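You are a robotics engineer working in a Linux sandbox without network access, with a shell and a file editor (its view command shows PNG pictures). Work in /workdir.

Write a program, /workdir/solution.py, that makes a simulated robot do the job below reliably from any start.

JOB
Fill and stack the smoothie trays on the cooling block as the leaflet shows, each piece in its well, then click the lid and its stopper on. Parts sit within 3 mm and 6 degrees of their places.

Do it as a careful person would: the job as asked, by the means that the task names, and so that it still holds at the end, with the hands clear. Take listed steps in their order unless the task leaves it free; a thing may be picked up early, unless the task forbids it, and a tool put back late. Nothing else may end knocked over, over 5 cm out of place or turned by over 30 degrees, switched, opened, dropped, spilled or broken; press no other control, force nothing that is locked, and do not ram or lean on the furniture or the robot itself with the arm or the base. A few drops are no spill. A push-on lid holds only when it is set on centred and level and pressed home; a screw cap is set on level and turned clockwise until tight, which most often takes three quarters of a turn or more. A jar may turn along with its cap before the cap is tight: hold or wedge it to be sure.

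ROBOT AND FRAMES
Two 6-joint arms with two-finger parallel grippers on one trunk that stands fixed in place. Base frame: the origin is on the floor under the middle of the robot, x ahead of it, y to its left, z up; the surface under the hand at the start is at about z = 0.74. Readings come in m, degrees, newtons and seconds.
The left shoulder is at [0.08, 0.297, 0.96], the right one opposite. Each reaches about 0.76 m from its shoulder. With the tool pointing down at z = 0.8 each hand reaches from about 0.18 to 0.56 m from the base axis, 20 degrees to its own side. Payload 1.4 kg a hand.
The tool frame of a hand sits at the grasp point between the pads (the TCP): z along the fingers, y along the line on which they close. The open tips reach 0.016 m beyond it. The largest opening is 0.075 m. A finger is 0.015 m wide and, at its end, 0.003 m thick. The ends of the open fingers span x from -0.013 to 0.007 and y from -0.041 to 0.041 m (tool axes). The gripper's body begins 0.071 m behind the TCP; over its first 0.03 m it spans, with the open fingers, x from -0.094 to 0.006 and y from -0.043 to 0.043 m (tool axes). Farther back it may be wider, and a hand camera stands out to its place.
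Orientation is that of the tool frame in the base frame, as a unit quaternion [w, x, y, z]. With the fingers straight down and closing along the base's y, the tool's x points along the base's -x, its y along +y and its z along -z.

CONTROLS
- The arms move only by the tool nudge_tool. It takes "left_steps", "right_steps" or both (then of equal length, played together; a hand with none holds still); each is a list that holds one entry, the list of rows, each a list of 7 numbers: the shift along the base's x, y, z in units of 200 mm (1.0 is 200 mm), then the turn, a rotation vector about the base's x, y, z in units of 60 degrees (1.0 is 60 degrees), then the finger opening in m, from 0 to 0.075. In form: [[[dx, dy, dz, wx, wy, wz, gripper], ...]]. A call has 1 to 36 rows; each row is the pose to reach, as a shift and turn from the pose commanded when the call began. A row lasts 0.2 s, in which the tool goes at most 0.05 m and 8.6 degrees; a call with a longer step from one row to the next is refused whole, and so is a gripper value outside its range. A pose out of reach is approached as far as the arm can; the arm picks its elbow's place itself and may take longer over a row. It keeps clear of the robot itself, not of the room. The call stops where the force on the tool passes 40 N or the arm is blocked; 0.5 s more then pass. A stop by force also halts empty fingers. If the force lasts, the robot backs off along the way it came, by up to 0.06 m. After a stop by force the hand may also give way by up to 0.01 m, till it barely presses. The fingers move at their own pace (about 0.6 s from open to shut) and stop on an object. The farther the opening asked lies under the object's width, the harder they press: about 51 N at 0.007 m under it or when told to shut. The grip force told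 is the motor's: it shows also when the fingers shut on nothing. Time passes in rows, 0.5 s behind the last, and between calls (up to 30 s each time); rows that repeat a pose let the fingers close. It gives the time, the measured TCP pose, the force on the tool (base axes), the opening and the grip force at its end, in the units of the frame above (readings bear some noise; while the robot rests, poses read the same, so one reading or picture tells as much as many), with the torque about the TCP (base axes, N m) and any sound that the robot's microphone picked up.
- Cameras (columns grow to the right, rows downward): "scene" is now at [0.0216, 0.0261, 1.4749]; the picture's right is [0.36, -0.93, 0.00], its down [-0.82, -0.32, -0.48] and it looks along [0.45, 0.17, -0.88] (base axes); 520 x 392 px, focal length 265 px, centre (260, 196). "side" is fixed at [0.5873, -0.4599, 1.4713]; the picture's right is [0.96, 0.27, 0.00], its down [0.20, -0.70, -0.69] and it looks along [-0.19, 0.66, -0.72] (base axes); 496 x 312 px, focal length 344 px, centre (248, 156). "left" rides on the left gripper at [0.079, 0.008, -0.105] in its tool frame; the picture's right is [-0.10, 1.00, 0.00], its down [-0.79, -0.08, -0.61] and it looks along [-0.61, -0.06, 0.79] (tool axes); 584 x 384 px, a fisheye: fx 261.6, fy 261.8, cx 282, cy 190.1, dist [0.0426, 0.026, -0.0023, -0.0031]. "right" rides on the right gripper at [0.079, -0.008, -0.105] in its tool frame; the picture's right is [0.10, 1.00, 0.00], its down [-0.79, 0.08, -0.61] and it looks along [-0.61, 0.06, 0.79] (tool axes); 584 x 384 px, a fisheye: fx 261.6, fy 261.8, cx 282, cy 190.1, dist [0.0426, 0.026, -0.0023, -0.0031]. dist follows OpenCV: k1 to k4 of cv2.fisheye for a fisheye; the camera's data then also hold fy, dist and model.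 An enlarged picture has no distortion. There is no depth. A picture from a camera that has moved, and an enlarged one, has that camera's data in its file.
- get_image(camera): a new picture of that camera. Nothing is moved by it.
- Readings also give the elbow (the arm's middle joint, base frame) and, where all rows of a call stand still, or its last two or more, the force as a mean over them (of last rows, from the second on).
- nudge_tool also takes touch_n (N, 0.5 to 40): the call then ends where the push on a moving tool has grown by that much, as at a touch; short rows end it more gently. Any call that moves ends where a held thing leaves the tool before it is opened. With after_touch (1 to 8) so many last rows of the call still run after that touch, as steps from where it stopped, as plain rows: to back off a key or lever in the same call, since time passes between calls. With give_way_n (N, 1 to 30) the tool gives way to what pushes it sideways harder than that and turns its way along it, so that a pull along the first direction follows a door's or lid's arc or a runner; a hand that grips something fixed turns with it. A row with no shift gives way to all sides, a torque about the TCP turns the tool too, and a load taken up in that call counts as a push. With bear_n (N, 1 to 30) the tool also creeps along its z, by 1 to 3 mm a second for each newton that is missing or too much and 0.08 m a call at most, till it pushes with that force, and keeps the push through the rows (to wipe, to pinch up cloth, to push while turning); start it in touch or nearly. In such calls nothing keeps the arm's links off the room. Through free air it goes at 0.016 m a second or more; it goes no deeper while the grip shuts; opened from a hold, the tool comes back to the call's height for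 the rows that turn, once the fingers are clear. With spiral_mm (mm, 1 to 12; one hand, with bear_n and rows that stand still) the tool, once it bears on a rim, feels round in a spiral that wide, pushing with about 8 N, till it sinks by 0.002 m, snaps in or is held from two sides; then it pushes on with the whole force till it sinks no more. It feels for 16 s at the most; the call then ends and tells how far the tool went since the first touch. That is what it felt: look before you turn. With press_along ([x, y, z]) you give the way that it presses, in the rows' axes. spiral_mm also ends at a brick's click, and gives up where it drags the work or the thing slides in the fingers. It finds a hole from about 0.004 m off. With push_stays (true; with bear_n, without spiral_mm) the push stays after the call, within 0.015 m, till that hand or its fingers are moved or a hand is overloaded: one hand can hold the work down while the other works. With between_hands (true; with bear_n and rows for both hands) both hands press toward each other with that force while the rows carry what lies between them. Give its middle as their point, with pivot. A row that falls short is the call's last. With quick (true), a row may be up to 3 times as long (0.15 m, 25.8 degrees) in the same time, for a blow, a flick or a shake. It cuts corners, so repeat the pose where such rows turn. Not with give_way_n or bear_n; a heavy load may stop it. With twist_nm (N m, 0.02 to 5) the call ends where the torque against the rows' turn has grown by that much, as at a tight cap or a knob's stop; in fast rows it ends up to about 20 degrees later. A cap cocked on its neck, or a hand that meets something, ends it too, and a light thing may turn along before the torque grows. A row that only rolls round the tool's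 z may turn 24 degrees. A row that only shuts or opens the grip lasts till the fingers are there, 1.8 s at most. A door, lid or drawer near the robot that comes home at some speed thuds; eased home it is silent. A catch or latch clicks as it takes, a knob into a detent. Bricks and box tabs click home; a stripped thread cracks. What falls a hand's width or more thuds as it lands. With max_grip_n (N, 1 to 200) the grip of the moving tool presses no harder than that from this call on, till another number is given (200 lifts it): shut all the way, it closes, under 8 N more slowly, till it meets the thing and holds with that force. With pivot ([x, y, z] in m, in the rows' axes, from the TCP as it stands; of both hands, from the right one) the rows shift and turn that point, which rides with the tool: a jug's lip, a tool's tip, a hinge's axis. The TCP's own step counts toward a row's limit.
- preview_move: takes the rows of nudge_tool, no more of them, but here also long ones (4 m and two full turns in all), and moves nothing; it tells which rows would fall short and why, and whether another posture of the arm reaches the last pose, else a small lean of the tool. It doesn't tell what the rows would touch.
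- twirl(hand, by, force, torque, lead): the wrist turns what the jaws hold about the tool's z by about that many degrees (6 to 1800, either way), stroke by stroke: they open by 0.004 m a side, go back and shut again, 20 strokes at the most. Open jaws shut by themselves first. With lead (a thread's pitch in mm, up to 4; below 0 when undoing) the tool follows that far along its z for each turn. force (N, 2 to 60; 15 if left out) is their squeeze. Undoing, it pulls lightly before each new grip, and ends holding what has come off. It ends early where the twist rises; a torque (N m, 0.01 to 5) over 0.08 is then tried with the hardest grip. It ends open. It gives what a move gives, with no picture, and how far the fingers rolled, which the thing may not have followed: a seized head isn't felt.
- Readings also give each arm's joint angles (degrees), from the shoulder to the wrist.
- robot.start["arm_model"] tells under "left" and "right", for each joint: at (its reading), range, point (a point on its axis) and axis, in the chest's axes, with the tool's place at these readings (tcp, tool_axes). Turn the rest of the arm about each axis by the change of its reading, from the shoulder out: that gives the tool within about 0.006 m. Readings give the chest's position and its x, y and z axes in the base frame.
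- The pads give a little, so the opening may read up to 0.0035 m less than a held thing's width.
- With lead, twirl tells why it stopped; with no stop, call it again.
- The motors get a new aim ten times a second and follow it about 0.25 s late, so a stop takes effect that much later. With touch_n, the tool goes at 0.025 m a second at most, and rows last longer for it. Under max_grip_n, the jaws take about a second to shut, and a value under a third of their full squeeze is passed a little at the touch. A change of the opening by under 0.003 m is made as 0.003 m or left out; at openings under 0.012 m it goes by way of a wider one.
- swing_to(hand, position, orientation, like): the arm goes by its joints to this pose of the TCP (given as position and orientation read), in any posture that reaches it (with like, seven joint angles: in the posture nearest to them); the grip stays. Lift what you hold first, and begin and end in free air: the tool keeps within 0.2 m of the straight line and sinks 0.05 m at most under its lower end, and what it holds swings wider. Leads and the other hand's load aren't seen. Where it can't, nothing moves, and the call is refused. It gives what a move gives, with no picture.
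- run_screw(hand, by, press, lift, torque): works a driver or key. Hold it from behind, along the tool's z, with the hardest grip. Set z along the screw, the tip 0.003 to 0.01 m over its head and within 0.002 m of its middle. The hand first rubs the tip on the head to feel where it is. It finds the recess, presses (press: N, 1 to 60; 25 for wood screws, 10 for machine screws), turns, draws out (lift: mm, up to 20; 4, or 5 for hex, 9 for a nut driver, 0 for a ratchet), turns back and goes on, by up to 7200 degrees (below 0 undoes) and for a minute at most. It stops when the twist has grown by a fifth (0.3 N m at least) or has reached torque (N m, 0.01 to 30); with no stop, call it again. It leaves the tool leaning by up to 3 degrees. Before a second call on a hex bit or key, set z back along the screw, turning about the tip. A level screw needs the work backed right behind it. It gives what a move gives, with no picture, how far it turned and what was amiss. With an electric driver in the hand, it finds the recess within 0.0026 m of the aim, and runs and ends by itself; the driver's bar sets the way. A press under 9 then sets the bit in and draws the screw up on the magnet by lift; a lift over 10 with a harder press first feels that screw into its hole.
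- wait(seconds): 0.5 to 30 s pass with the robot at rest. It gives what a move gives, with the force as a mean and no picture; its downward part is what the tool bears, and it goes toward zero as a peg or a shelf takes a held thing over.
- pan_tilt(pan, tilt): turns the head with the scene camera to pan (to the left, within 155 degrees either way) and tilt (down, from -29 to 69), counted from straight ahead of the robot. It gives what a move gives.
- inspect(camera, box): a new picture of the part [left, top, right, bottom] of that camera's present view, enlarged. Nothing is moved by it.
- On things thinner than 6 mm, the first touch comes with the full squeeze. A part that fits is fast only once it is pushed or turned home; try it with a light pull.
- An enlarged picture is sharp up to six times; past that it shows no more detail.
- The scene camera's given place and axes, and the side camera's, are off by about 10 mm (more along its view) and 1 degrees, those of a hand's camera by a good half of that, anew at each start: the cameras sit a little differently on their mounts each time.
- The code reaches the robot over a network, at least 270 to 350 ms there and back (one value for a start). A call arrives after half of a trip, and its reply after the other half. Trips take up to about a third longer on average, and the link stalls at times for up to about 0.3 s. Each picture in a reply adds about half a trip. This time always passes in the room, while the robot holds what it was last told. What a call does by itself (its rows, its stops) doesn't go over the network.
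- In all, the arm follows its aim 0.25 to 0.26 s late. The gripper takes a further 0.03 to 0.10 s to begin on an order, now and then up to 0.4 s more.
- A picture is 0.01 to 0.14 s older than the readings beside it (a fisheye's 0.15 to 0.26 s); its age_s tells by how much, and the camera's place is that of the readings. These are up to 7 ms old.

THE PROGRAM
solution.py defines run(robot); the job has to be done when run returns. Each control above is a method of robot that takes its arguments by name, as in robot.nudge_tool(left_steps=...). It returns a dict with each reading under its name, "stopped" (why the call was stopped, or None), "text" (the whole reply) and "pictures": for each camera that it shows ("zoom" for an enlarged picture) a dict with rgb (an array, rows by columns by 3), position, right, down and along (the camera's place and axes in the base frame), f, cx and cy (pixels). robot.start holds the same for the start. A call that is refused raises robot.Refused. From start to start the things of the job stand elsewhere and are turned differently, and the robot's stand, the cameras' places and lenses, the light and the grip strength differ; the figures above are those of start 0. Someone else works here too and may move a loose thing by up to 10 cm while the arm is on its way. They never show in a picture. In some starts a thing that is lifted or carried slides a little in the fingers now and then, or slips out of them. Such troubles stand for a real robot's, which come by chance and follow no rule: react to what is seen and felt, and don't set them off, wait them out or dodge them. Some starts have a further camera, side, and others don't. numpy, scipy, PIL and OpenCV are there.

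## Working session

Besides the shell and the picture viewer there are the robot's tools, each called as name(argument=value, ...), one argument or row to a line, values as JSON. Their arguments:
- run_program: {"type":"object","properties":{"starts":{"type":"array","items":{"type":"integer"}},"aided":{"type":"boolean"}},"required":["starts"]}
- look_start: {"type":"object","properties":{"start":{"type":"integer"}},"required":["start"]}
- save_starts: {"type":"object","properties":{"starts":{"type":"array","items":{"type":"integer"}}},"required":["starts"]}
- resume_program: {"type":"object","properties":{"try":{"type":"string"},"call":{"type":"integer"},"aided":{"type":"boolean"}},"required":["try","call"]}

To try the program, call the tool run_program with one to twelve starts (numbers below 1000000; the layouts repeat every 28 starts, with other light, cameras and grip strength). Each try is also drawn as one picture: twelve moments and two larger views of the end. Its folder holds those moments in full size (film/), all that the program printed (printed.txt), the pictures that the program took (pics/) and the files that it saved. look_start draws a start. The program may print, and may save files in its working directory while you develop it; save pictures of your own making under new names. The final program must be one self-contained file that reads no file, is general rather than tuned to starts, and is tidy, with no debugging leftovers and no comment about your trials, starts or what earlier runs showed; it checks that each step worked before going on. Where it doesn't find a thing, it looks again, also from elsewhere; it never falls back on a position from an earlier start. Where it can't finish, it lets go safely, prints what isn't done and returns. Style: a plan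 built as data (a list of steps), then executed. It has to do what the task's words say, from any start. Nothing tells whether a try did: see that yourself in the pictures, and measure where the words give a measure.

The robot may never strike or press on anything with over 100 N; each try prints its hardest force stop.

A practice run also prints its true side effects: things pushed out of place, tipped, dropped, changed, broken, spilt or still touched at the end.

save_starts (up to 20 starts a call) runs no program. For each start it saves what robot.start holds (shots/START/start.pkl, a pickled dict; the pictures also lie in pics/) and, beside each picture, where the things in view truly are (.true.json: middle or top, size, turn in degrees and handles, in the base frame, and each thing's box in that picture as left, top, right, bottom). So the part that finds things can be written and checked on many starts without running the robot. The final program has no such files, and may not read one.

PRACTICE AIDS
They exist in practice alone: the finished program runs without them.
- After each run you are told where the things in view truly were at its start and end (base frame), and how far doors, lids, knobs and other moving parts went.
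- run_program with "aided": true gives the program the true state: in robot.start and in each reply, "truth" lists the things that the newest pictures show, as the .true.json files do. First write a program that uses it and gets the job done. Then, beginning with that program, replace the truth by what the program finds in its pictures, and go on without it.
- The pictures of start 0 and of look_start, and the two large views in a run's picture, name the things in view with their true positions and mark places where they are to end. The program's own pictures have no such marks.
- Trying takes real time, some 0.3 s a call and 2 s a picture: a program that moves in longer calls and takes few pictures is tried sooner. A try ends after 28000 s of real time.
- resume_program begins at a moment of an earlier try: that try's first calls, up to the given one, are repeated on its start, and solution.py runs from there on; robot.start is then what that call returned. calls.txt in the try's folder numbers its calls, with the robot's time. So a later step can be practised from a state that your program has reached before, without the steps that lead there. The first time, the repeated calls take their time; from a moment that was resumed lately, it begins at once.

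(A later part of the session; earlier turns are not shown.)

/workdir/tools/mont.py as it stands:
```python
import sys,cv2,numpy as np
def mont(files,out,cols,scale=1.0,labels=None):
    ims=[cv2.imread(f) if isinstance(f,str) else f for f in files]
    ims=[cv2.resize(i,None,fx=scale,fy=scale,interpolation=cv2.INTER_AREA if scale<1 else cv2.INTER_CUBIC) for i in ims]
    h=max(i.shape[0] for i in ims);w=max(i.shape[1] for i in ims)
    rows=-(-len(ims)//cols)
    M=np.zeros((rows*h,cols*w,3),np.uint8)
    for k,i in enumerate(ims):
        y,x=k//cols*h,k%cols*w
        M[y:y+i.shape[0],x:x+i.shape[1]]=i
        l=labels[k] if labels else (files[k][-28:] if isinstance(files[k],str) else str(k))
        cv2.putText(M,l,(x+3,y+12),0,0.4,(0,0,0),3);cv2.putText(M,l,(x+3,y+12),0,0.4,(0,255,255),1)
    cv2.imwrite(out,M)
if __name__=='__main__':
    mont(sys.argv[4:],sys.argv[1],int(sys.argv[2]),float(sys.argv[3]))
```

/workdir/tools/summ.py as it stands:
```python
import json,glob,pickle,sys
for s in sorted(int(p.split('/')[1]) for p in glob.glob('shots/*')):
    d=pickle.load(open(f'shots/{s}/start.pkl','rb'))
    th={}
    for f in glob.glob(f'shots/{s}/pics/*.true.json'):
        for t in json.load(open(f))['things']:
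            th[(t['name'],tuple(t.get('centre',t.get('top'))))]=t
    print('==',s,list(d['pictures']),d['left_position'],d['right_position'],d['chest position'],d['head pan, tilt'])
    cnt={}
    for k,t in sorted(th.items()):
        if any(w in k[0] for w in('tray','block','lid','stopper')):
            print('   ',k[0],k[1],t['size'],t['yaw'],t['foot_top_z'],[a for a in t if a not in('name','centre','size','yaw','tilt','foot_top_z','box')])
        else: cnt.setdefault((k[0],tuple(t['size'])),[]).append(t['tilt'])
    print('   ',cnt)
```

```bash
cd /workdir; ls runs/004_start0 runs/004_start0/*/; cut -c1-700 runs/004_start0/printed.txt | head -90; cat runs/004_start0/calls.txt
```

```text
runs/004_start0:
calls.txt
film
film.png
pics
printed.txt
solution.py

runs/004_start0/film/:
00_0s.png
01_0s.png
02_6s.png
03_6s.png
04_6s.png
05_6s.png
06_6s.png
07_11s.png
08_11s.png
09_11s.png
10_12s.png
11_12s.png

runs/004_start0/pics/:
000_left.json
000_left.png
000_right.json
000_right.png
000_scene.json
000_scene.png
000_side.json
000_side.png
004_scene.json
004_scene.png
005_zoom.json
005_zoom.png
006_zoom.json
006_zoom.png
007_zoom.json
007_zoom.png
008_zoom.json
008_zoom.png
009_zoom.json
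009_zoom.png
010_zoom.json
010_zoom.png
011_zoom.json
011_zoom.png
012_zoom.json
012_zoom.png
014_zoom.json
014_zoom.png
time_s: 3.9
left_position: [0.1212, 0.6234, 1.0031]
left_orientation: [0.003, -0.496, 0.868, 0.015]
left_contact_force: [-0.9, -2.6, -1.8]
left_torque: [0.03, -0.01, 0.06]
left_finger_gap: 0.075
left_finger_force: 0.2
left_joint angles: [-76.6, 21.1, 0.0, 74.0, 83.4, 90.9, -17.1]
left_elbow: [0.087, 0.4121, 1.2059]
right_position: [0.1511, -0.5502, 0.998]
right_orientation: [0.007, 0.498, 0.867, -0.016]
right_contact_force: [0.0, 1.7, -2.5]
right_torque: [0.01, 0.0, -0.04]
right_finger_gap: 0.075
right_finger_force: 0.1
right_joint angles: [-68.0, 6.7, 0.0, 93.2, 78.4, 91.0, -8.3]
right_elbow: [0.0789, -0.3469, 1.2221]
left joints allow a turn about the tool's z of: [100.0, -140.0]
right joints allow a turn about the tool's z of: [130.0, -110.0]
chest position: [-0.0001, 0.0001, 0.96]
chest axes: [[1.0, 0.0, 0.0], [0.0, 1.0, 0.0], [0.0, 0.0, 1.0]]
head pan, tilt: [21.1, 61.2] dict_keys(['stopped', 'text', 'time_s', 'left_position', 'left_orientation', 'left_contact_force', 'left_torque', 'left_finger_gap', 'left_finger_force', 'left_joint angles', 'left_elbow', 'right_position', 'right_orientation', 'right_contact_force', 'right_torque', 'right_finger_gap', 'right_finger_force', 'right_joint angles', 'right_elbow', "left joints allow a turn about the tool's z of", "right joints allow a turn about the tool's z of", 'chest position', 'chest axes', 'head pan, tilt', 'truth', 'pictures']) dict_keys([])
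time_s: 5.5
left_position: [0.1201, 0.6202, 1.0033]
left_orientation: [-0.001, -0.497, 0.868, 0.009]
left_contact_force: [-1.2, -3.3, -2.1]
left_torque: [0.04, 0.07, -0.01]
left_finger_gap: 0.075
left_finger_force: 0.0
left_joint angles: [-76.7, 21.2, 0.0, 74.0, 84.2, 90.8, -17.1]
left_elbow: [0.087, 0.4121, 1.2059]
right_position: [0.1498, -0.5477, 0.9988]
right_orientation: [0.001, 0.498, 0.867, -0.012]
right_contact_force: [-0.3, 1.6, -2.1]
right_torque: [-0.08, -0.03, -0.06]
right_finger_gap: 0.075
right_finger_force: 0.1
right_joint angles: [-68.0, 6.8, 0.0, 93.0, 79.3, 91.0, -8.3]
right_elbow: [0.079, -0.3481, 1.2219]
chest position: [-0.0001, 0.0001, 0.96]
chest axes: [[1.0, 0.0, 0.0], [0.0, 1.0, 0.0], [0.0, 0.0, 1.0]]
head pan, tilt: [22.1, 50.0] dict_keys(['stopped', 'text', 'time_s', 'left_position', 'left_orientation', 'left_contact_force', 'left_torque', 'left_finger_gap', 'left_finger_force', 'left_joint angles', 'left_elbow', 'right_position', 'right_orientation', 'right_contact_force', 'right_torque', 'right_finger_gap', 'right_finger_force', 'right_joint angles', 'right_elbow', 'chest position', 'chest axes', 'head pan, tilt', 'truth', 'pictures']) dict_keys([])
taken
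2.18 times; it has an f, cx and cy of its own {'zoom': {'position': array([0.0343, 0.0326, 1.4906]), 'right': array([ 0.3757, -0.9267,  0.    ]), 'down': array([-0.71  , -0.2878, -0.6427]), 'along': array([ 0.5956,  0.2415, -0.7661]), 'f': 576.1, 'cx': 216.4, 'cy': 296.2, 'age_s': 0.053, 'rgb': (392, 520, 3)}}
5.60 times; it has an f, cx and cy of its own {'zoom': {'position': array([0.0343, 0.0326, 1.4906]), 'right': array([ 0.3757, -0.9267,  0.    ]), 'down': array([-0.71  , -0.2878, -0.6427]), 'along': array([ 0.5956,  0.2415, -0.7661]), 'f': 1481.5, 'cx': 232.0, 'cy': 593.6, 'age_s': 0.03, 'rgb': (392, 520, 3)}}
5.60 times; it has an f, cx and cy of its own {'zoom': {'position': array([0.0343, 0.0326, 1.4906]), 'right': array([ 0.3757, -0.9267,  0.    ]), 'down': array([-0.71  , -0.2878, -0.6427]), 'along': array([ 0.5956,  0.2415, -0.7661]), 'f': 1481.5, 'cx': 232.0, 'cy': 257.6, 'age_s': 0.048, 'rgb': (392, 520, 3)}}
2.80 times; it has an f, cx and cy of its own {'zoom': {'position': array([0.0343, 0.0326, 1.4906]), 'right': array([ 0.3757, -0.9267,  0.    ]), 'down': array([-0.71  , -0.2878, -0.6427]), 'along': array([ 0.5956,  0.2415, -0.7661]), 'f': 740.8, 'cx': 484.0, 'cy': 128.8, 'age_s': 0.028, 'rgb': (392, 520, 3)}}
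2.80 times; it has an f, cx and cy of its own {'zoom': {'position': array([0.0343, 0.0326, 1.4906]), 'right': array([ 0.3757, -0.9267,  0.    ]), 'down': array([-0.71  , -0.2878, -0.6427]), 'along': array([ 0.5956,  0.2415, -0.7661]), 'f': 740.8, 'cx': 36.0, 'cy': 44.8, 'age_s': 0.022, 'rgb': (392, 520, 3)}}
2.68 times; it has an f, cx and cy of its own {'zoom': {'position': array([0.0733, 0.5561, 1.108 ]), 'right': array([-0.8086,  0.5882,  0.0153]), 'down': array([0.4704, 0.6303, 0.6177]), 'along': array([ 0.3537,  0.5066, -0.7863]), 'f': 699.8, 'cx': 291.8, 'cy': 292.1, 'age_s': 0.213, 'rgb': (584, 584, 3)}}
0.52 times; it has an f, cx and cy of its own {'zoom': {'position': array([0.0733, 0.5561, 1.108 ]), 'right': array([-0.8086,  0.5882,  0.0154]), 'down': array([0.4703, 0.6303, 0.6178]), 'along': array([ 0.3537,  0.5067, -0.7863]), 'f': 136.2, 'cx': 291.8, 'cy': 291.8, 'age_s': 0.217, 'rgb': (584, 584, 3)}}
[{'name': 'cooling block', 'centre': [0.481, 0.289, 0.755], 'size': [0.18, 0.125, 0.03], 'yaw': 6.0, 'tilt': 0, 'foot_top_z': [0.74, 0.77]}, {'name': 'yellow freezer tray', 'centre': [0.525, 0.67, 0.768], 'size': [0.18, 0.125, 0.036], 'yaw': -90.0, 'tilt': 0, 'foot_top_z': [0.75, 0.786]}, {'name': 'banana round', 'centre': [0.382, -0.037, 0.76], 'size': [0.031, 0.031, 0.02], 'yaw': 10.0, 'tilt': 0, 'foot_top_z': [0.75, 0.77]}, {'name': 'banana round', 'centre': [0.379, 0.021, 0.76], 'size': [0.031, 0.031, 0.02], 'yaw': 13.0, 'tilt': 0, 'foot_top_z': [0.75, 0.77]}, {'name': 'banana round', 'centre': [0.433, 0.181, 0.75], 'size': [0.031, 0.031, 0.02], 'yaw': 22.0, 'tilt': 0, 'foot_top_z': [0.7
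1 3.9 s nudge_tool
2 5.5 s pan_tilt
3 5.9 s get_image
4 6.5 s inspect
5 7.1 s inspect
6 7.8 s inspect
7 8.4 s inspect
8 9.1 s inspect
9 9.8 s inspect
10 10.3 s inspect
11 11.0 s inspect
12 11.6 s inspect
```

View /workdir/runs/004_start0/film.png

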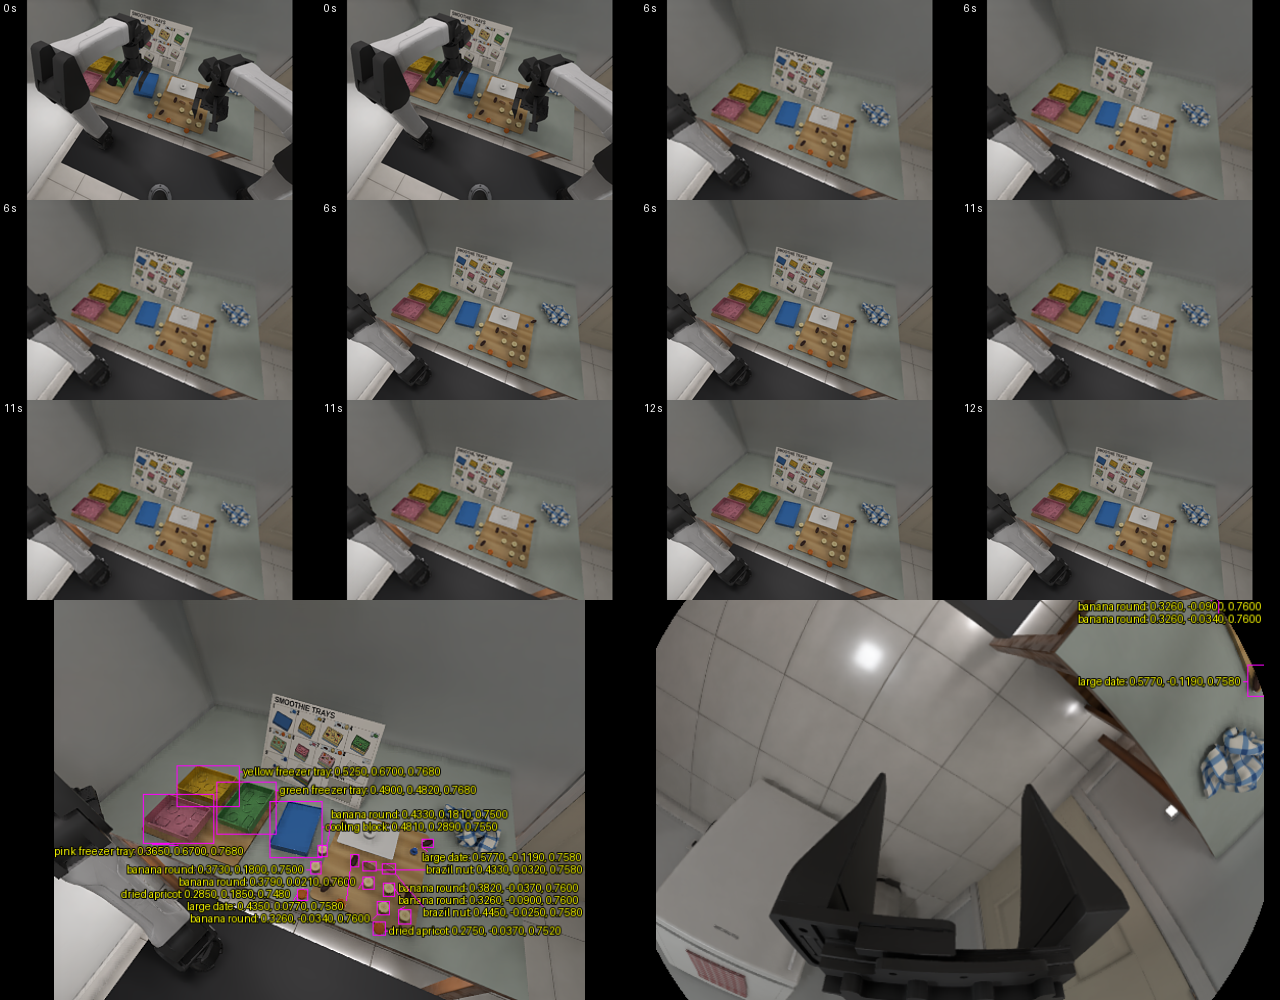

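```bash
cd /workdir; python3 tools/mont.py v/a.png 2 1.7 runs/004_start0/pics/{005,006,008,009}_zoom.png; python3 tools/mont.py v/b.png 1 2.5 runs/004_start0/pics/007_zoom.png
```

```text
(no output)
```

View /workdir/v/a.png

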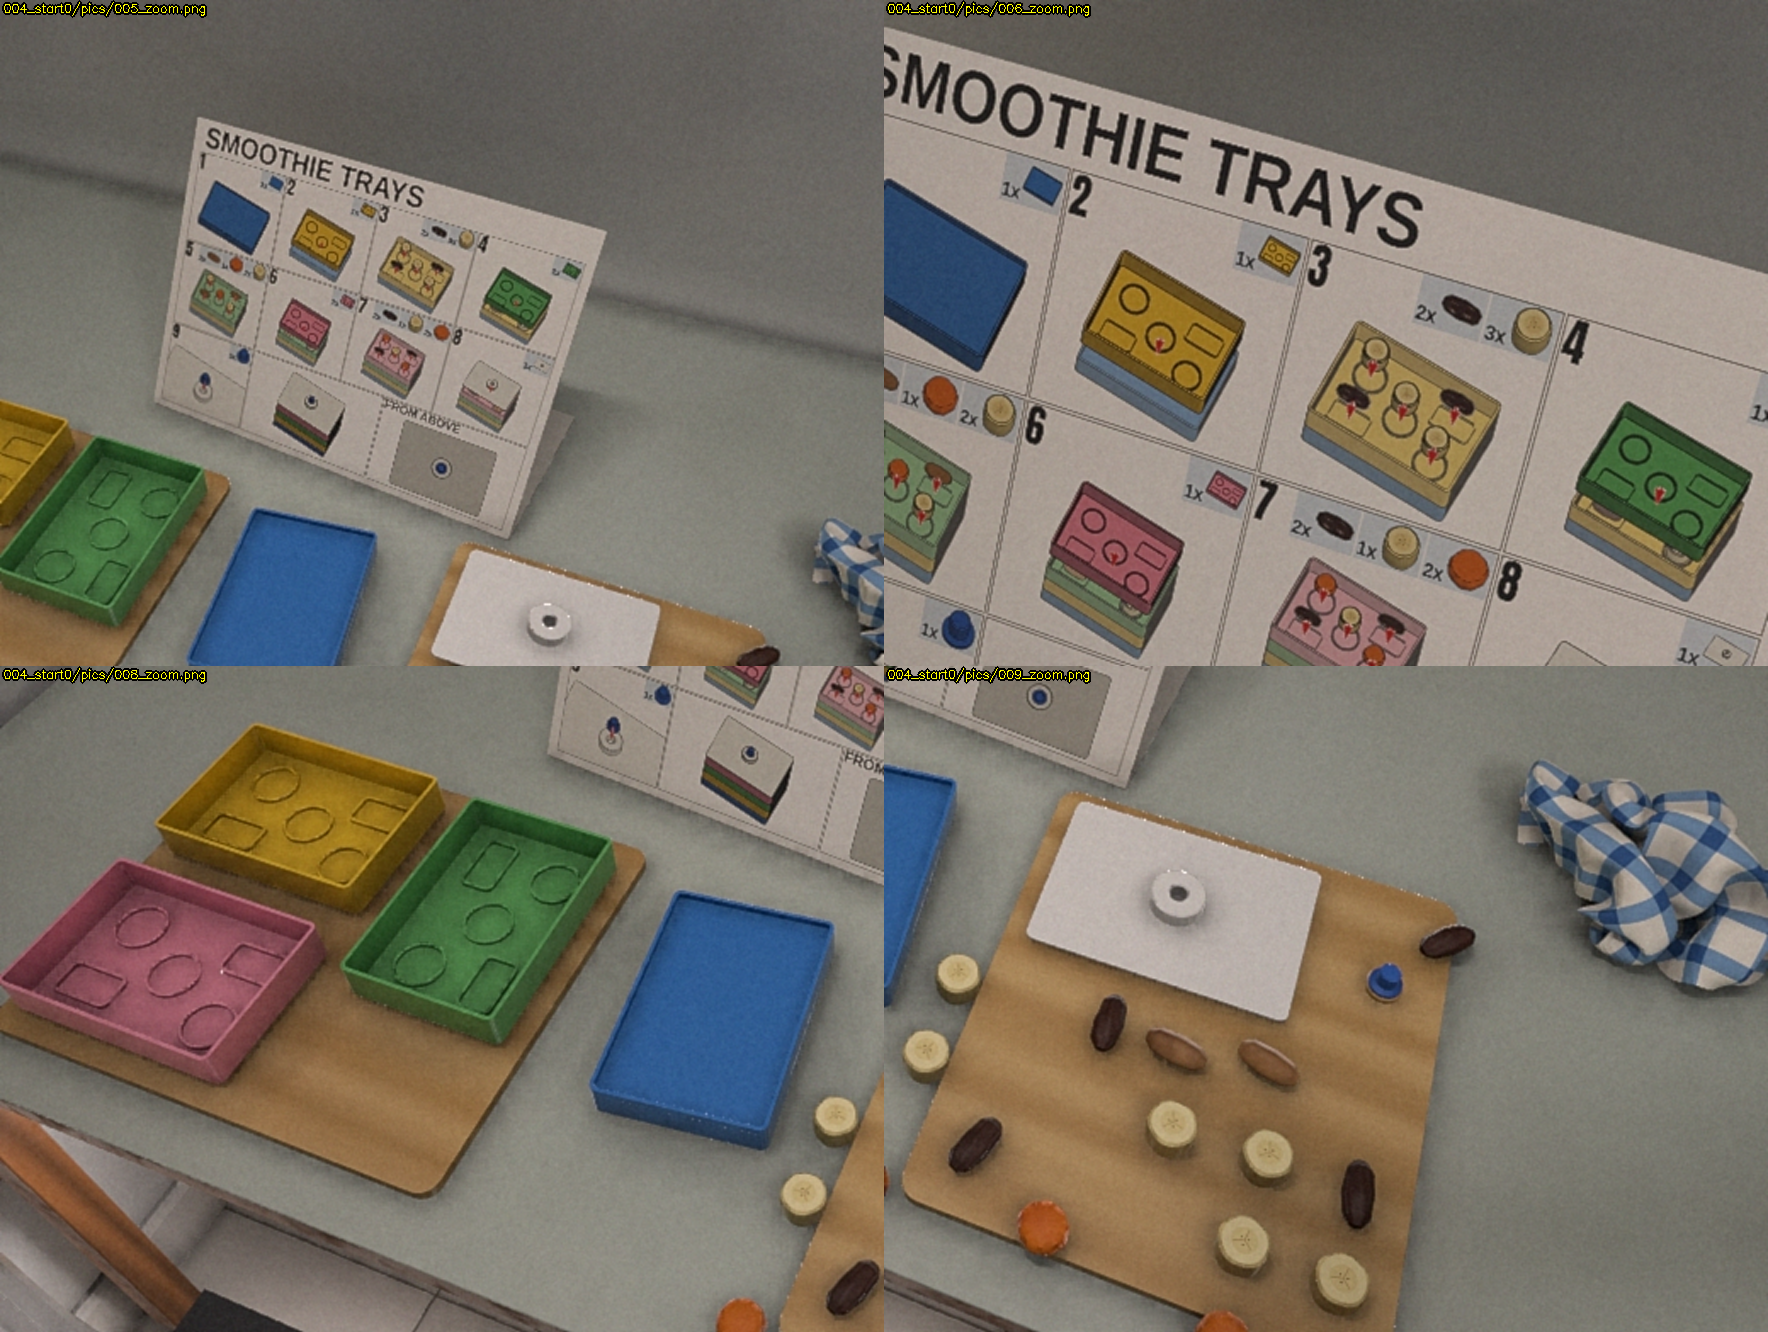

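```bash
cd /workdir; mkdir -p src
cat > src/kin0.py <<'E'
import numpy as np, time, pickle
from scipy.spatial.transform import Rotation as Rot
def rv(v): return Rot.from_rotvec(v).as_matrix()
def lg(R): return Rot.from_matrix(R).as_rotvec()
def quat(q): return Rot.from_quat([q[1],q[2],q[3],q[0]]).as_matrix()
DOWN=np.diag([-1.,1,-1])
def ori(yaw,tilt=0,side=0):
    return rv([0,0,np.radians(yaw)])@rv([0,-np.radians(tilt),0])@rv([np.radians(side),0,0])@DOWN
IDX=[0,1,3,4,5,6]
def fk(m,q):
    R=np.eye(3);t=np.zeros(3)
    for k,i in enumerate(IDX):
        a=np.array(m['axis'][i]);a/=np.linalg.norm(a);p=np.array(m['point'][i])
        Q=rv(a*np.radians(q[k]-m['at'][i]))
        t=t+R@(p-Q@p);R=R@Q
    return R@np.array(m['tcp'])+t+[0,0,0.96],R@np.array(m['tool_axes']).T
class Rig:
    def __init__(s,robot):
        s.r=robot;s.last=robot.start;s.log=[('start',{},robot.start,None)]
        s.cmd={h:[np.array(s.last[h+'_position']),quat(s.last[h+'_orientation']),0.075] for h in('left','right')}
    def call(s,n,**k):
        t=time.time();r=getattr(s.r,n)(**k)
        r['real']=time.time()-t
        s.log.append((n,k,r,{h:list(c) for h,c in s.cmd.items()}))
        if 'left_position' in r:s.last=r
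        return r
    def go(s,h,p,R=None,g=None,hold=2,step=0.035,**k):
        p0,R0,g0=s.cmd[h];R=R0 if R is None else R;g=g0 if g is None else g
        d=np.array(p)-p0;w=lg(R@R0.T)
        n=int(max(1,np.ceil(np.linalg.norm(d)/step),np.ceil(np.degrees(np.linalg.norm(w))/7)))
        rows=[list(map(float,np.r_[d*min(1,(i+1)/n)/0.2,np.degrees(w)*min(1,(i+1)/n)/60,g])) for i in range(n+hold)]
        s.cmd[h]=[np.array(p,float),R,g]
        r=s.call('nudge_tool',**{h+'_steps':[rows]},**k)
        return r
    def show(s,h,tag=''):
        r=s.last
        print(tag,r['time_s'],'err',np.round((np.array(r[h+'_position'])-s.cmd[h][0])*1000,1),np.round(np.degrees(lg(quat(r[h+'_orientation'])@s.cmd[h][1].T)),1),'F',r[h+'_contact_force'],r[h+'_joint angles'],r['stopped'],round(r['real'],2))
    def save(s):
        pickle.dump(s.log,open('log.pkl','wb'))
E
cat > /tmp/e.py <<'E'
def run(robot):
    g=Rig(robot)
    h='left'
    g.go('right',[0.3,-0.4,1.0],ori(0))
    g.go(h,[0.45,0.29,0.84],ori(0,5),hold=0);g.show(h,'arrive')
    for i in range(4):
        g.call('wait',seconds=0.5);g.show(h,'wait')
    p=np.array([0.45,0.29,0.84])
    for ax in range(3):
        for d in (1,1,1,1,-1,-1,-1,-1):
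            p[ax]+=d*0.001
            g.go(h,p,hold=0);g.show(h,f'step {ax} {d} {np.round((np.array(g.last["left_position"])-[0.45,0.29,0.84])*1000,1)}')
    for p,R in [([0.45,0.29,0.84],ori(0,5)),([0.45,0.29,0.84],ori(60,0)),([0.45,0.29,0.84],ori(-60,0)),([0.48,0.29,0.82],ori(0,25)),([0.42,0.29,0.92],ori(0,0)),
        ([0.47,0.48,0.84],ori(0,10)),([0.47,0.48,0.84],ori(90,0)),([0.45,0.48,0.90],ori(-60,0)),([0.36,0.65,0.84],ori(45,10)),([0.36,0.65,0.84],ori(100,5)),([0.35,0.67,0.85],ori(0,5)),([0.3,0.45,0.85],ori(30,10)),([0.35,0.05,0.85],ori(30,0))]:
        g.go(h,p,R,hold=4);g.show(h,'view')
        r=g.call('get_image',camera='left');print(r['real'],r['text'][:50],list(r))
        r=g.call('inspect',camera='left',box=[132,20,432,320]);print(r['real'])
    g.go(h,[0.35,0.3,0.95],ori(0,0))
    h='right'
    g.go(h,[0.47,-0.09,0.83],ori(25,25),hold=4);g.show(h)
    g.call('get_image',camera='right')
    g.call('inspect',camera='right',box=[222,80,342,200])
    g.go(h,[0.44,0.02,0.81],ori(40,35),hold=4);g.show(h)
    g.call('get_image',camera='right')
    g.call('inspect',camera='right',box=[202,80,362,240])
    print(g.call('preview_move',right_steps=[[[1,0,0,0,0,0,0.075]]])['text'])
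    g.save()
E
cat src/kin0.py /tmp/e.py > solution.py
```

```text
(no output)
```

run_program(
  starts=[0],
  aided=true,
)

```text
start 0: the program ran to its end; ended at 118 s after 77 calls; force stops 0; side effects: none; picture: runs/005_start0/film.png
truly, at the start (base frame, m): cooling block middle [0.481, 0.289, 0.755], turned 6.0 degrees; yellow freezer tray middle [0.525, 0.67, 0.768], turned -90.0 degrees; banana round middle [0.382, -0.037, 0.76], turned 10.0 degrees; banana round middle [0.379, 0.021, 0.76], turned 13.0 degrees; banana round middle [0.433, 0.181, 0.75], turned 22.0 degrees; large date middle [0.577, -0.119, 0.758], turned -48.0 degrees; large date middle [0.435, 0.077, 0.758], turned 0.0 degrees; green freezer tray middle [0.49, 0.482, 0.768], turned 0.0 degrees; banana round middle [0.373, 0.18, 0.75], turned 97.0 degrees; dried apricot middle [0.275, -0.037, 0.752], turned -99.0 degrees; banana round middle [0.326, -0.09, 0.76], turned -16.0 degrees; brazil nut middle [0.433, 0.032, 0.758], turned 80.0 degrees; brazil nut middle [0.445, -0.025, 0.758], turned -106.0 degrees; pink freezer tray middle [0.365, 0.67, 0.768], turned -90.0 degrees; dried apricot middle [0.285, 0.185, 0.748], turned -95.0 degrees; banana round middle [0.326, -0.034, 0.76], turned -11.0 degrees
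truly, at the end (base frame, m): cooling block middle [0.481, 0.289, 0.755], turned 6.0 degrees; yellow freezer tray middle [0.525, 0.67, 0.768], turned -90.0 degrees; banana round middle [0.382, -0.037, 0.76], turned 10.0 degrees; banana round middle [0.379, 0.021, 0.76], turned 13.0 degrees; banana round middle [0.433, 0.181, 0.75], turned 22.0 degrees; large date middle [0.577, -0.119, 0.758], turned -48.0 degrees; large date middle [0.435, 0.077, 0.758], turned 0.0 degrees; green freezer tray middle [0.49, 0.482, 0.768], turned 0.0 degrees; banana round middle [0.373, 0.18, 0.75], turned 97.0 degrees; dried apricot middle [0.275, -0.037, 0.752], turned -99.0 degrees; banana round middle [0.326, -0.09, 0.76], turned -16.0 degrees; brazil nut middle [0.433, 0.032, 0.758], turned 80.0 degrees; brazil nut middle [0.445, -0.025, 0.758], turned -106.0 degrees; pink freezer tray middle [0.365, 0.67, 0.768], turned -90.0 degrees; dried apricot middle [0.285, 0.185, 0.748], turned -95.0 degrees; banana round middle [0.326, -0.034, 0.76], turned -11.0 degrees
th', 'pictures', 'real']
1.307417869567871
view 60.3 err [-1.1 -2.   4.8] [-0.1 -1.  -0.8] F [-3.7, -1.3, -0.8] [1.8, 29.0, 0.0, 80.5, 69.5, 90.0, 1.0] None 1.91
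1.0560388565063477 taken ['stopped', 'text', 'taken', 'truth', 'pictures', 'real']
1.1121726036071777
view 64.8 err [-6.5 -1.7  7.2] [0.3 0.7 0.9] F [-3.6, -2.1, 0.2] [-22.9, 42.9, 0.0, 75.0, 53.3, 86.8, -21.7] None 2.23
0.9277653694152832 taken ['stopped', 'text', 'taken', 'truth', 'pictures', 'real']
1.151289701461792
view 70.3 err [ 6.5 -0.6  8.8] [ 0.6 -1.7 -1. ] F [-0.3, 0.3, -1.2] [-28.3, 48.5, 0.0, 65.6, 64.1, 89.7, 60.7] None 2.81
1.0468480587005615 taken ['stopped', 'text', 'taken', 'truth', 'pictures', 'real']
1.049722671508789
view 77.7 err [ -2.2   1.3 -10.2] [-0.9  1.6  1.4] F [4.2, 1.3, -0.2] [-19.4, 40.7, 0.0, 69.9, 71.2, 89.6, -78.0] None 3.55
1.2132997512817383 taken ['stopped', 'text', 'taken', 'truth', 'pictures', 'real']
1.0239596366882324
view 83.8 err [-3.5 -4.2  6.1] [-0.   0.2 -0.9] F [-1.6, -3.0, -0.2] [-49.2, 46.3, 0.0, 69.3, 54.6, 89.3, -5.0] None 2.83
1.038949966430664 taken ['stopped', 'text', 'taken', 'truth', 'pictures', 'real']
1.1370210647583008
view 88.5 err [ 4.3 -2.6  7.2] [ 0.5 -1.  -1.1] F [-3.6, -4.2, -0.8] [-51.7, 50.3, 0.0, 62.1, 63.2, 93.1, 47.1] None 2.03
0.8520724773406982 taken ['stopped', 'text', 'taken', 'truth', 'pictures', 'real']
1.0383868217468262
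view 94.3 err [-0.3  7.3  2. ] [ 1.4 -0.   1.2] F [2.3, 1.3, 0.1] [-49.5, 54.2, 0.0, 53.9, 67.5, 87.2, -48.2] None 2.68
0.9565012454986572 taken ['stopped', 'text', 'taken', 'truth', 'pictures', 'real']
0.9758908748626709
view 98.6 err [ 1.8  2.  -4.3] [-1.   0.8 -0.4] F [2.2, 2.4, 1.0] [-32.3, 12.1, 0.0, 122.2, 36.9, 89.2, -2.5] None 1.98
0.9257917404174805 taken ['stopped', 'text', 'taken', 'truth', 'pictures', 'real']
1.0715532302856445
view 104.0 err [-0.1  0.8  3.3] [ 0.2 -1.1 -0.7] F [-1.7, 1.9, 1.5] [35.1, 32.0, 0.0, 92.5, 54.7, 90.8, 64.4] None 2.36
0.9003498554229736 taken ['stopped', 'text', 'taken', 'truth', 'pictures', 'real']
1.063356637954712
 112.4 err [-2.4 -3.3  0.6] [0.3 0.8 0.8] F [-3.8, -2.6, -0.5] [26.8, 34.7, 0.0, 94.7, 26.1, 89.9, 1.1] None 2.2
 116.1 err [ 6.6 -0.1 12.9] [ 0.9 -0.6 -1.2] F [0.0, -0.1, 0.4] [39.6, 36.9, 0.0, 97.4, 9.6, 90.3, 0.8] None 1.54
right hand would fall short: row 1 (row 1: the arm is stretched; short by 0.036 m and 0.0 degrees; no clear posture reaches the last pose from here; it does with the tool turned by [19.0, -23.0, 0.0] degrees about the base axes)
```

```bash
cd /workdir; d=$(ls -d runs/*|tail -1); echo $d; ls $d; cut -c1-200 $d/printed.txt | grep -v taken
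```

```text
runs/005_start0
calls.txt
film
film.png
log.pkl
pics
printed.txt
solution.py
arrive 5.5 err [-10.3  -4.    2.1] [-0.   1.3  0.5] F [-2.5, -0.5, -0.7] [1.9, 35.4, 0.0, 89.4, 51.5, 90.2, 2.5] None 1.37
wait 6.9 err [-8.2 -4.   2.3] [-0.   0.9  0.3] F [-3.6, -0.8, -0.6] [1.9, 35.5, 0.0, 89.1, 51.3, 90.2, 2.3] None 0.82
wait 8.3 err [-8.1 -3.9  2.4] [-0.   0.9  0.3] F [-3.5, 0.0, -0.2] [1.9, 35.5, 0.0, 89.1, 51.3, 90.2, 2.3] None 0.82
wait 9.7 err [-7.9 -3.8  2.4] [-0.   0.9  0.3] F [-3.5, 0.3, 0.0] [1.9, 35.5, 0.0, 89.1, 51.3, 90.2, 2.3] None 0.82
wait 11.1 err [-7.7 -3.7  2.5] [-0.   0.8  0.3] F [-2.6, -0.2, 0.7] [1.9, 35.5, 0.0, 89.0, 51.3, 90.2, 2.3] None 0.81
step 0 1 [-5.1 -3.4  4. ] 12.2 err [-6.1 -3.4  4. ] [-0.   0.4  0.3] F [-3.3, -0.6, 0.7] [1.9, 35.5, 0.0, 88.6, 51.3, 90.2, 2.3] None 0.78
step 0 1 [-2.7 -3.8  4.9] 13.3 err [-4.7 -3.8  4.9] [-0.   0.1  0.5] F [-4.4, 0.0, 0.3] [1.9, 35.6, 0.0, 88.2, 51.3, 90.2, 2.3] None 0.68
step 0 1 [-2.1 -3.6  5.2] 14.4 err [-5.1 -3.6  5.2] [-0.  -0.   0.5] F [-4.5, -0.1, 0.5] [1.8, 35.6, 0.0, 88.1, 51.3, 90.2, 2.2] None 0.66
step 0 1 [-0.4 -3.6  4.5] 15.5 err [-4.4 -3.6  4.5] [-0.  -0.2  0.3] F [-3.8, -0.8, -0.3] [1.8, 36.0, 0.0, 87.6, 51.3, 90.2, 2.2] None 0.72
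step 0 -1 [ 0.7 -3.5  4.7] 16.7 err [-2.3 -3.5  4.7] [-0.  -0.2  0.3] F [-2.4, 0.7, 1.4] [1.8, 36.1, 0.0, 87.4, 51.3, 90.2, 2.2] None 0.72
step 0 -1 [ 0.8 -3.5  4.8] 17.8 err [-1.2 -3.5  4.8] [-0.  -0.2  0.3] F [-2.0, -0.6, -0.1] [1.8, 36.1, 0.0, 87.4, 51.3, 90.2, 2.2] None 0.79
step 0 -1 [ 0.8 -3.5  4.9] 18.9 err [-0.2 -3.5  4.9] [-0.  -0.2  0.3] F [-0.8, -0.4, 0.4] [1.8, 36.1, 0.0, 87.4, 51.3, 90.2, 2.2] None 0.67
step 0 -1 [ 0.9 -3.4  4.9] 20.0 err [ 0.9 -3.4  4.9] [-0.  -0.2  0.3] F [0.9, -0.4, 1.3] [1.8, 36.1, 0.0, 87.4, 51.3, 90.2, 2.2] None 0.71
step 1 1 [ 0.9 -3.2  4.9] 21.2 err [ 0.9 -4.2  4.9] [-0.  -0.2  0.3] F [0.4, -0.5, 1.3] [1.8, 36.1, 0.0, 87.4, 51.3, 90.2, 2.2] None 0.75
step 1 1 [ 0.8 -3.   4.7] 22.4 err [ 0.8 -5.   4.7] [-0.  -0.2  0.3] F [0.6, 0.3, -0.1] [1.8, 36.1, 0.0, 87.4, 51.3, 90.2, 2.1] None 0.67
step 1 1 [ 0.6 -1.9  4.4] 23.5 err [ 0.6 -4.9  4.4] [-0.  -0.2  0.3] F [1.3, -0.4, 0.6] [1.6, 36.1, 0.0, 87.4, 51.3, 90.2, 2.0] None 0.72
step 1 1 [0.6 0.7 4.4] 24.6 err [ 0.6 -3.3  4.4] [ 0.1 -0.2  0.3] F [-0.6, -1.0, 1.0] [1.3, 36.1, 0.0, 87.4, 51.3, 90.2, 1.7] None 0.69
step 1 -1 [0.6 0.9 4.5] 25.7 err [ 0.6 -2.1  4.5] [ 0.1 -0.2  0.3] F [-0.2, 0.3, 0.1] [1.2, 36.1, 0.0, 87.4, 51.3, 90.2, 1.7] None 0.63
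step 1 -1 [0.5 0.5 4.4] 26.8 err [ 0.5 -1.5  4.4] [ 0.1 -0.   0.5] F [-0.1, -0.5, 1.0] [1.3, 36.1, 0.0, 87.5, 51.3, 90.2, 1.7] None 0.62
step 1 -1 [0.5 0.2 4.4] 27.9 err [ 0.5 -0.8  4.4] [ 0.1 -0.   0.5] F [0.6, -0.1, 0.9] [1.3, 36.1, 0.0, 87.4, 51.3, 90.2, 1.7] None 0.64
step 1 -1 [ 0.4 -0.5  4.3] 29.1 err [ 0.4 -0.5  4.3] [ 0.1 -0.   0.3] F [0.2, 0.2, 0.7] [1.4, 36.1, 0.0, 87.5, 51.3, 90.2, 1.7] None 0.74
step 2 1 [ 0.3 -0.2  4.3] 30.2 err [ 0.3 -0.2  3.3] [ 0.1 -0.   0.3] F [-0.6, -0.4, 0.2] [1.4, 36.1, 0.0, 87.5, 51.3, 90.2, 1.7] None 0.61
step 2 1 [ 0.2 -0.1  4.2] 31.4 err [ 0.2 -0.1  2.2] [ 0.1 -0.   0.3] F [0.3, 0.1, 0.7] [1.4, 36.1, 0.0, 87.5, 51.3, 90.2, 1.7] None 0.62
step 2 1 [ 0.2 -0.1  4.4] 32.5 err [ 0.2 -0.1  1.4] [ 0.1 -0.   0.3] F [0.7, -0.7, 0.4] [1.4, 36.1, 0.0, 87.5, 51.3, 90.2, 1.7] None 0.58
step 2 1 [0.  0.1 4.1] 33.6 err [0.  0.1 0.1] [ 0.1 -0.   0.3] F [-0.3, 1.0, 0.9] [1.4, 36.1, 0.0, 87.5, 51.3, 90.2, 1.7] None 0.6
step 2 -1 [0.  0.1 4.1] 34.8 err [0.  0.1 1.1] [ 0.1 -0.   0.3] F [-0.3, 0.3, -0.1] [1.4, 36.1, 0.0, 87.5, 51.3, 90.2, 1.7] None 0.77
step 2 -1 [ 0.1 -0.3  4. ] 35.9 err [ 0.1 -0.3  2. ] [ 0.1 -0.   0.3] F [-0.1, 0.5, 0.7] [1.4, 36.1, 0.0, 87.5, 51.3, 90.2, 1.7] None 0.62
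step 2 -1 [ 0.2 -0.5  4.2] 37.0 err [ 0.2 -0.5  3.2] [ 0.1 -0.   0.3] F [-0.6, 0.5, 0.8] [1.4, 36.1, 0.0, 87.5, 51.3, 90.2, 1.7] None 0.58
step 2 -1 [ 0.3 -0.7  4.1] 38.1 err [ 0.3 -0.7  4.1] [ 0.1 -0.   0.3] F [0.3, 0.4, 1.8] [1.5, 36.2, 0.0, 87.5, 51.3, 90.2, 1.7] None 0.61
view 40.0 err [ 0.2 -0.7  4. ] [ 0.1 -0.   0.3] F [-0.5, -0.2, 0.7] [1.5, 36.2, 0.0, 87.5, 51.2, 90.2, 1.7] None 0.93
0.9379007816314697
view 44.7 err [ 6.1 -0.6  3.7] [ 0.3 -1.4 -1.2] F [0.2, 0.1, 0.9] [-3.6, 36.5, 0.0, 87.7, 54.4, 90.2, 55.2] None 1.86
0.9648864269256592
view 51.1 err [-4.   2.6 -8.3] [0.3 1.7 1.1] F [3.0, 0.0, -0.6] [6.4, 38.6, 0.0, 87.4, 55.7, 90.2, -52.5] None 3.18
0.9985816478729248
view 56.2 err [-3.4 -5.6 -8.9] [-0.5  1.8 -1.4] F [4.3, 0.9, -1.5] [2.0, 30.0, 0.0, 107.3, 19.4, 89.7, 0.7] None 2.14
1.307417869567871
view 60.3 err [-1.1 -2.   4.8] [-0.1 -1.  -0.8] F [-3.7, -1.3, -0.8] [1.8, 29.0, 0.0, 80.5, 69.5, 90.0, 1.0] None 1.91
1.1121726036071777
view 64.8 err [-6.5 -1.7  7.2] [0.3 0.7 0.9] F [-3.6, -2.1, 0.2] [-22.9, 42.9, 0.0, 75.0, 53.3, 86.8, -21.7] None 2.23
1.151289701461792
view 70.3 err [ 6.5 -0.6  8.8] [ 0.6 -1.7 -1. ] F [-0.3, 0.3, -1.2] [-28.3, 48.5, 0.0, 65.6, 64.1, 89.7, 60.7] None 2.81
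1.049722671508789
view 77.7 err [ -2.2   1.3 -10.2] [-0.9  1.6  1.4] F [4.2, 1.3, -0.2] [-19.4, 40.7, 0.0, 69.9, 71.2, 89.6, -78.0] None 3.55
1.0239596366882324
view 83.8 err [-3.5 -4.2  6.1] [-0.   0.2 -0.9] F [-1.6, -3.0, -0.2] [-49.2, 46.3, 0.0, 69.3, 54.6, 89.3, -5.0] None 2.83
1.1370210647583008
view 88.5 err [ 4.3 -2.6  7.2] [ 0.5 -1.  -1.1] F [-3.6, -4.2, -0.8] [-51.7, 50.3, 0.0, 62.1, 63.2, 93.1, 47.1] None 2.03
1.0383868217468262
view 94.3 err [-0.3  7.3  2. ] [ 1.4 -0.   1.2] F [2.3, 1.3, 0.1] [-49.5, 54.2, 0.0, 53.9, 67.5, 87.2, -48.2] None 2.68
0.9758908748626709
view 98.6 err [ 1.8  2.  -4.3] [-1.   0.8 -0.4] F [2.2, 2.4, 1.0] [-32.3, 12.1, 0.0, 122.2, 36.9, 89.2, -2.5] None 1.98
1.0715532302856445
view 104.0 err [-0.1  0.8  3.3] [ 0.2 -1.1 -0.7] F [-1.7, 1.9, 1.5] [35.1, 32.0, 0.0, 92.5, 54.7, 90.8, 64.4] None 2.36
1.063356637954712
 112.4 err [-2.4 -3.3  0.6] [0.3 0.8 0.8] F [-3.8, -2.6, -0.5] [26.8, 34.7, 0.0, 94.7, 26.1, 89.9, 1.1] None 2.2
 116.1 err [ 6.6 -0.1 12.9] [ 0.9 -0.6 -1.2] F [0.0, -0.1, 0.4] [39.6, 36.9, 0.0, 97.4, 9.6, 90.3, 0.8] None 1.54
right hand would fall short: row 1 (row 1: the arm is stretched; short by 0.036 m and 0.0 degrees; no clear posture reaches the last pose from here; it does with the tool turned by [19.0, -23.0, 0.0] 
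```

```bash
cd /workdir; ls runs/005_start0/pics/*.png | tr '\n' ' ' | sed 's#runs/005_start0/pics/##g'; python3 tools/mont.py v/a.png 3 1 $(ls runs/005_start0/pics/*_left.png | sed -n '2p;3p;5p;7p;8p;10p;11p;14p') $(ls runs/005_start0/pics/*_right.png | tail -1)
```

```text
000_left.png 000_right.png 000_scene.png 000_side.png 039_left.png 040_zoom.png 042_left.png 044_zoom.png 047_left.png 048_zoom.png 051_left.png 052_zoom.png 054_left.png 055_zoom.png 058_left.png 059_zoom.png 062_left.png 063_zoom.png 066_left.png 067_zoom.png 070_left.png 071_zoom.png 073_left.png 074_zoom.png 077_left.png 079_zoom.png 081_left.png 082_zoom.png 085_left.png 086_zoom.png 090_right.png 091_zoom.png 093_right.png 094_zoom.png 
```

View /workdir/v/a.png

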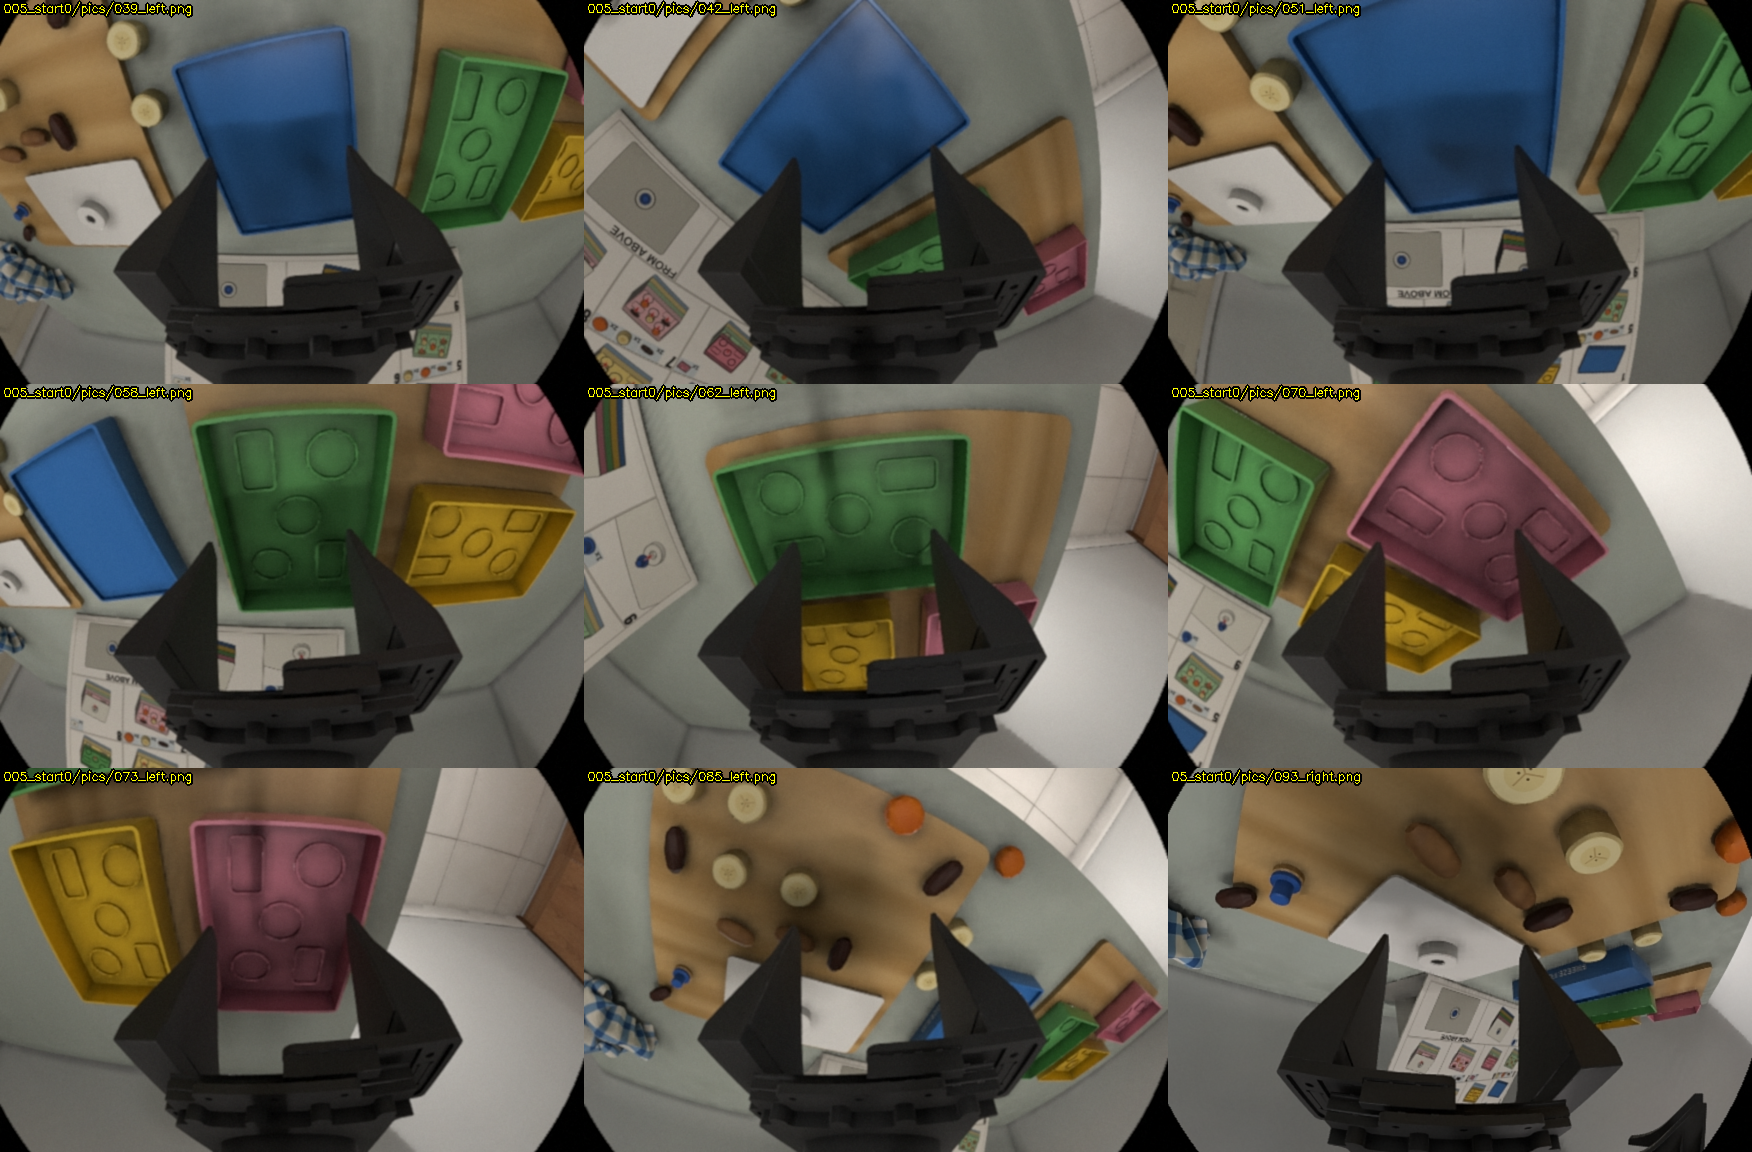

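```bash
cd /workdir; python3 tools/mont.py v/a.png 3 1 runs/005_start0/pics/{040,059,063,074,091,094}_zoom.png
```

```text
(no output)
```

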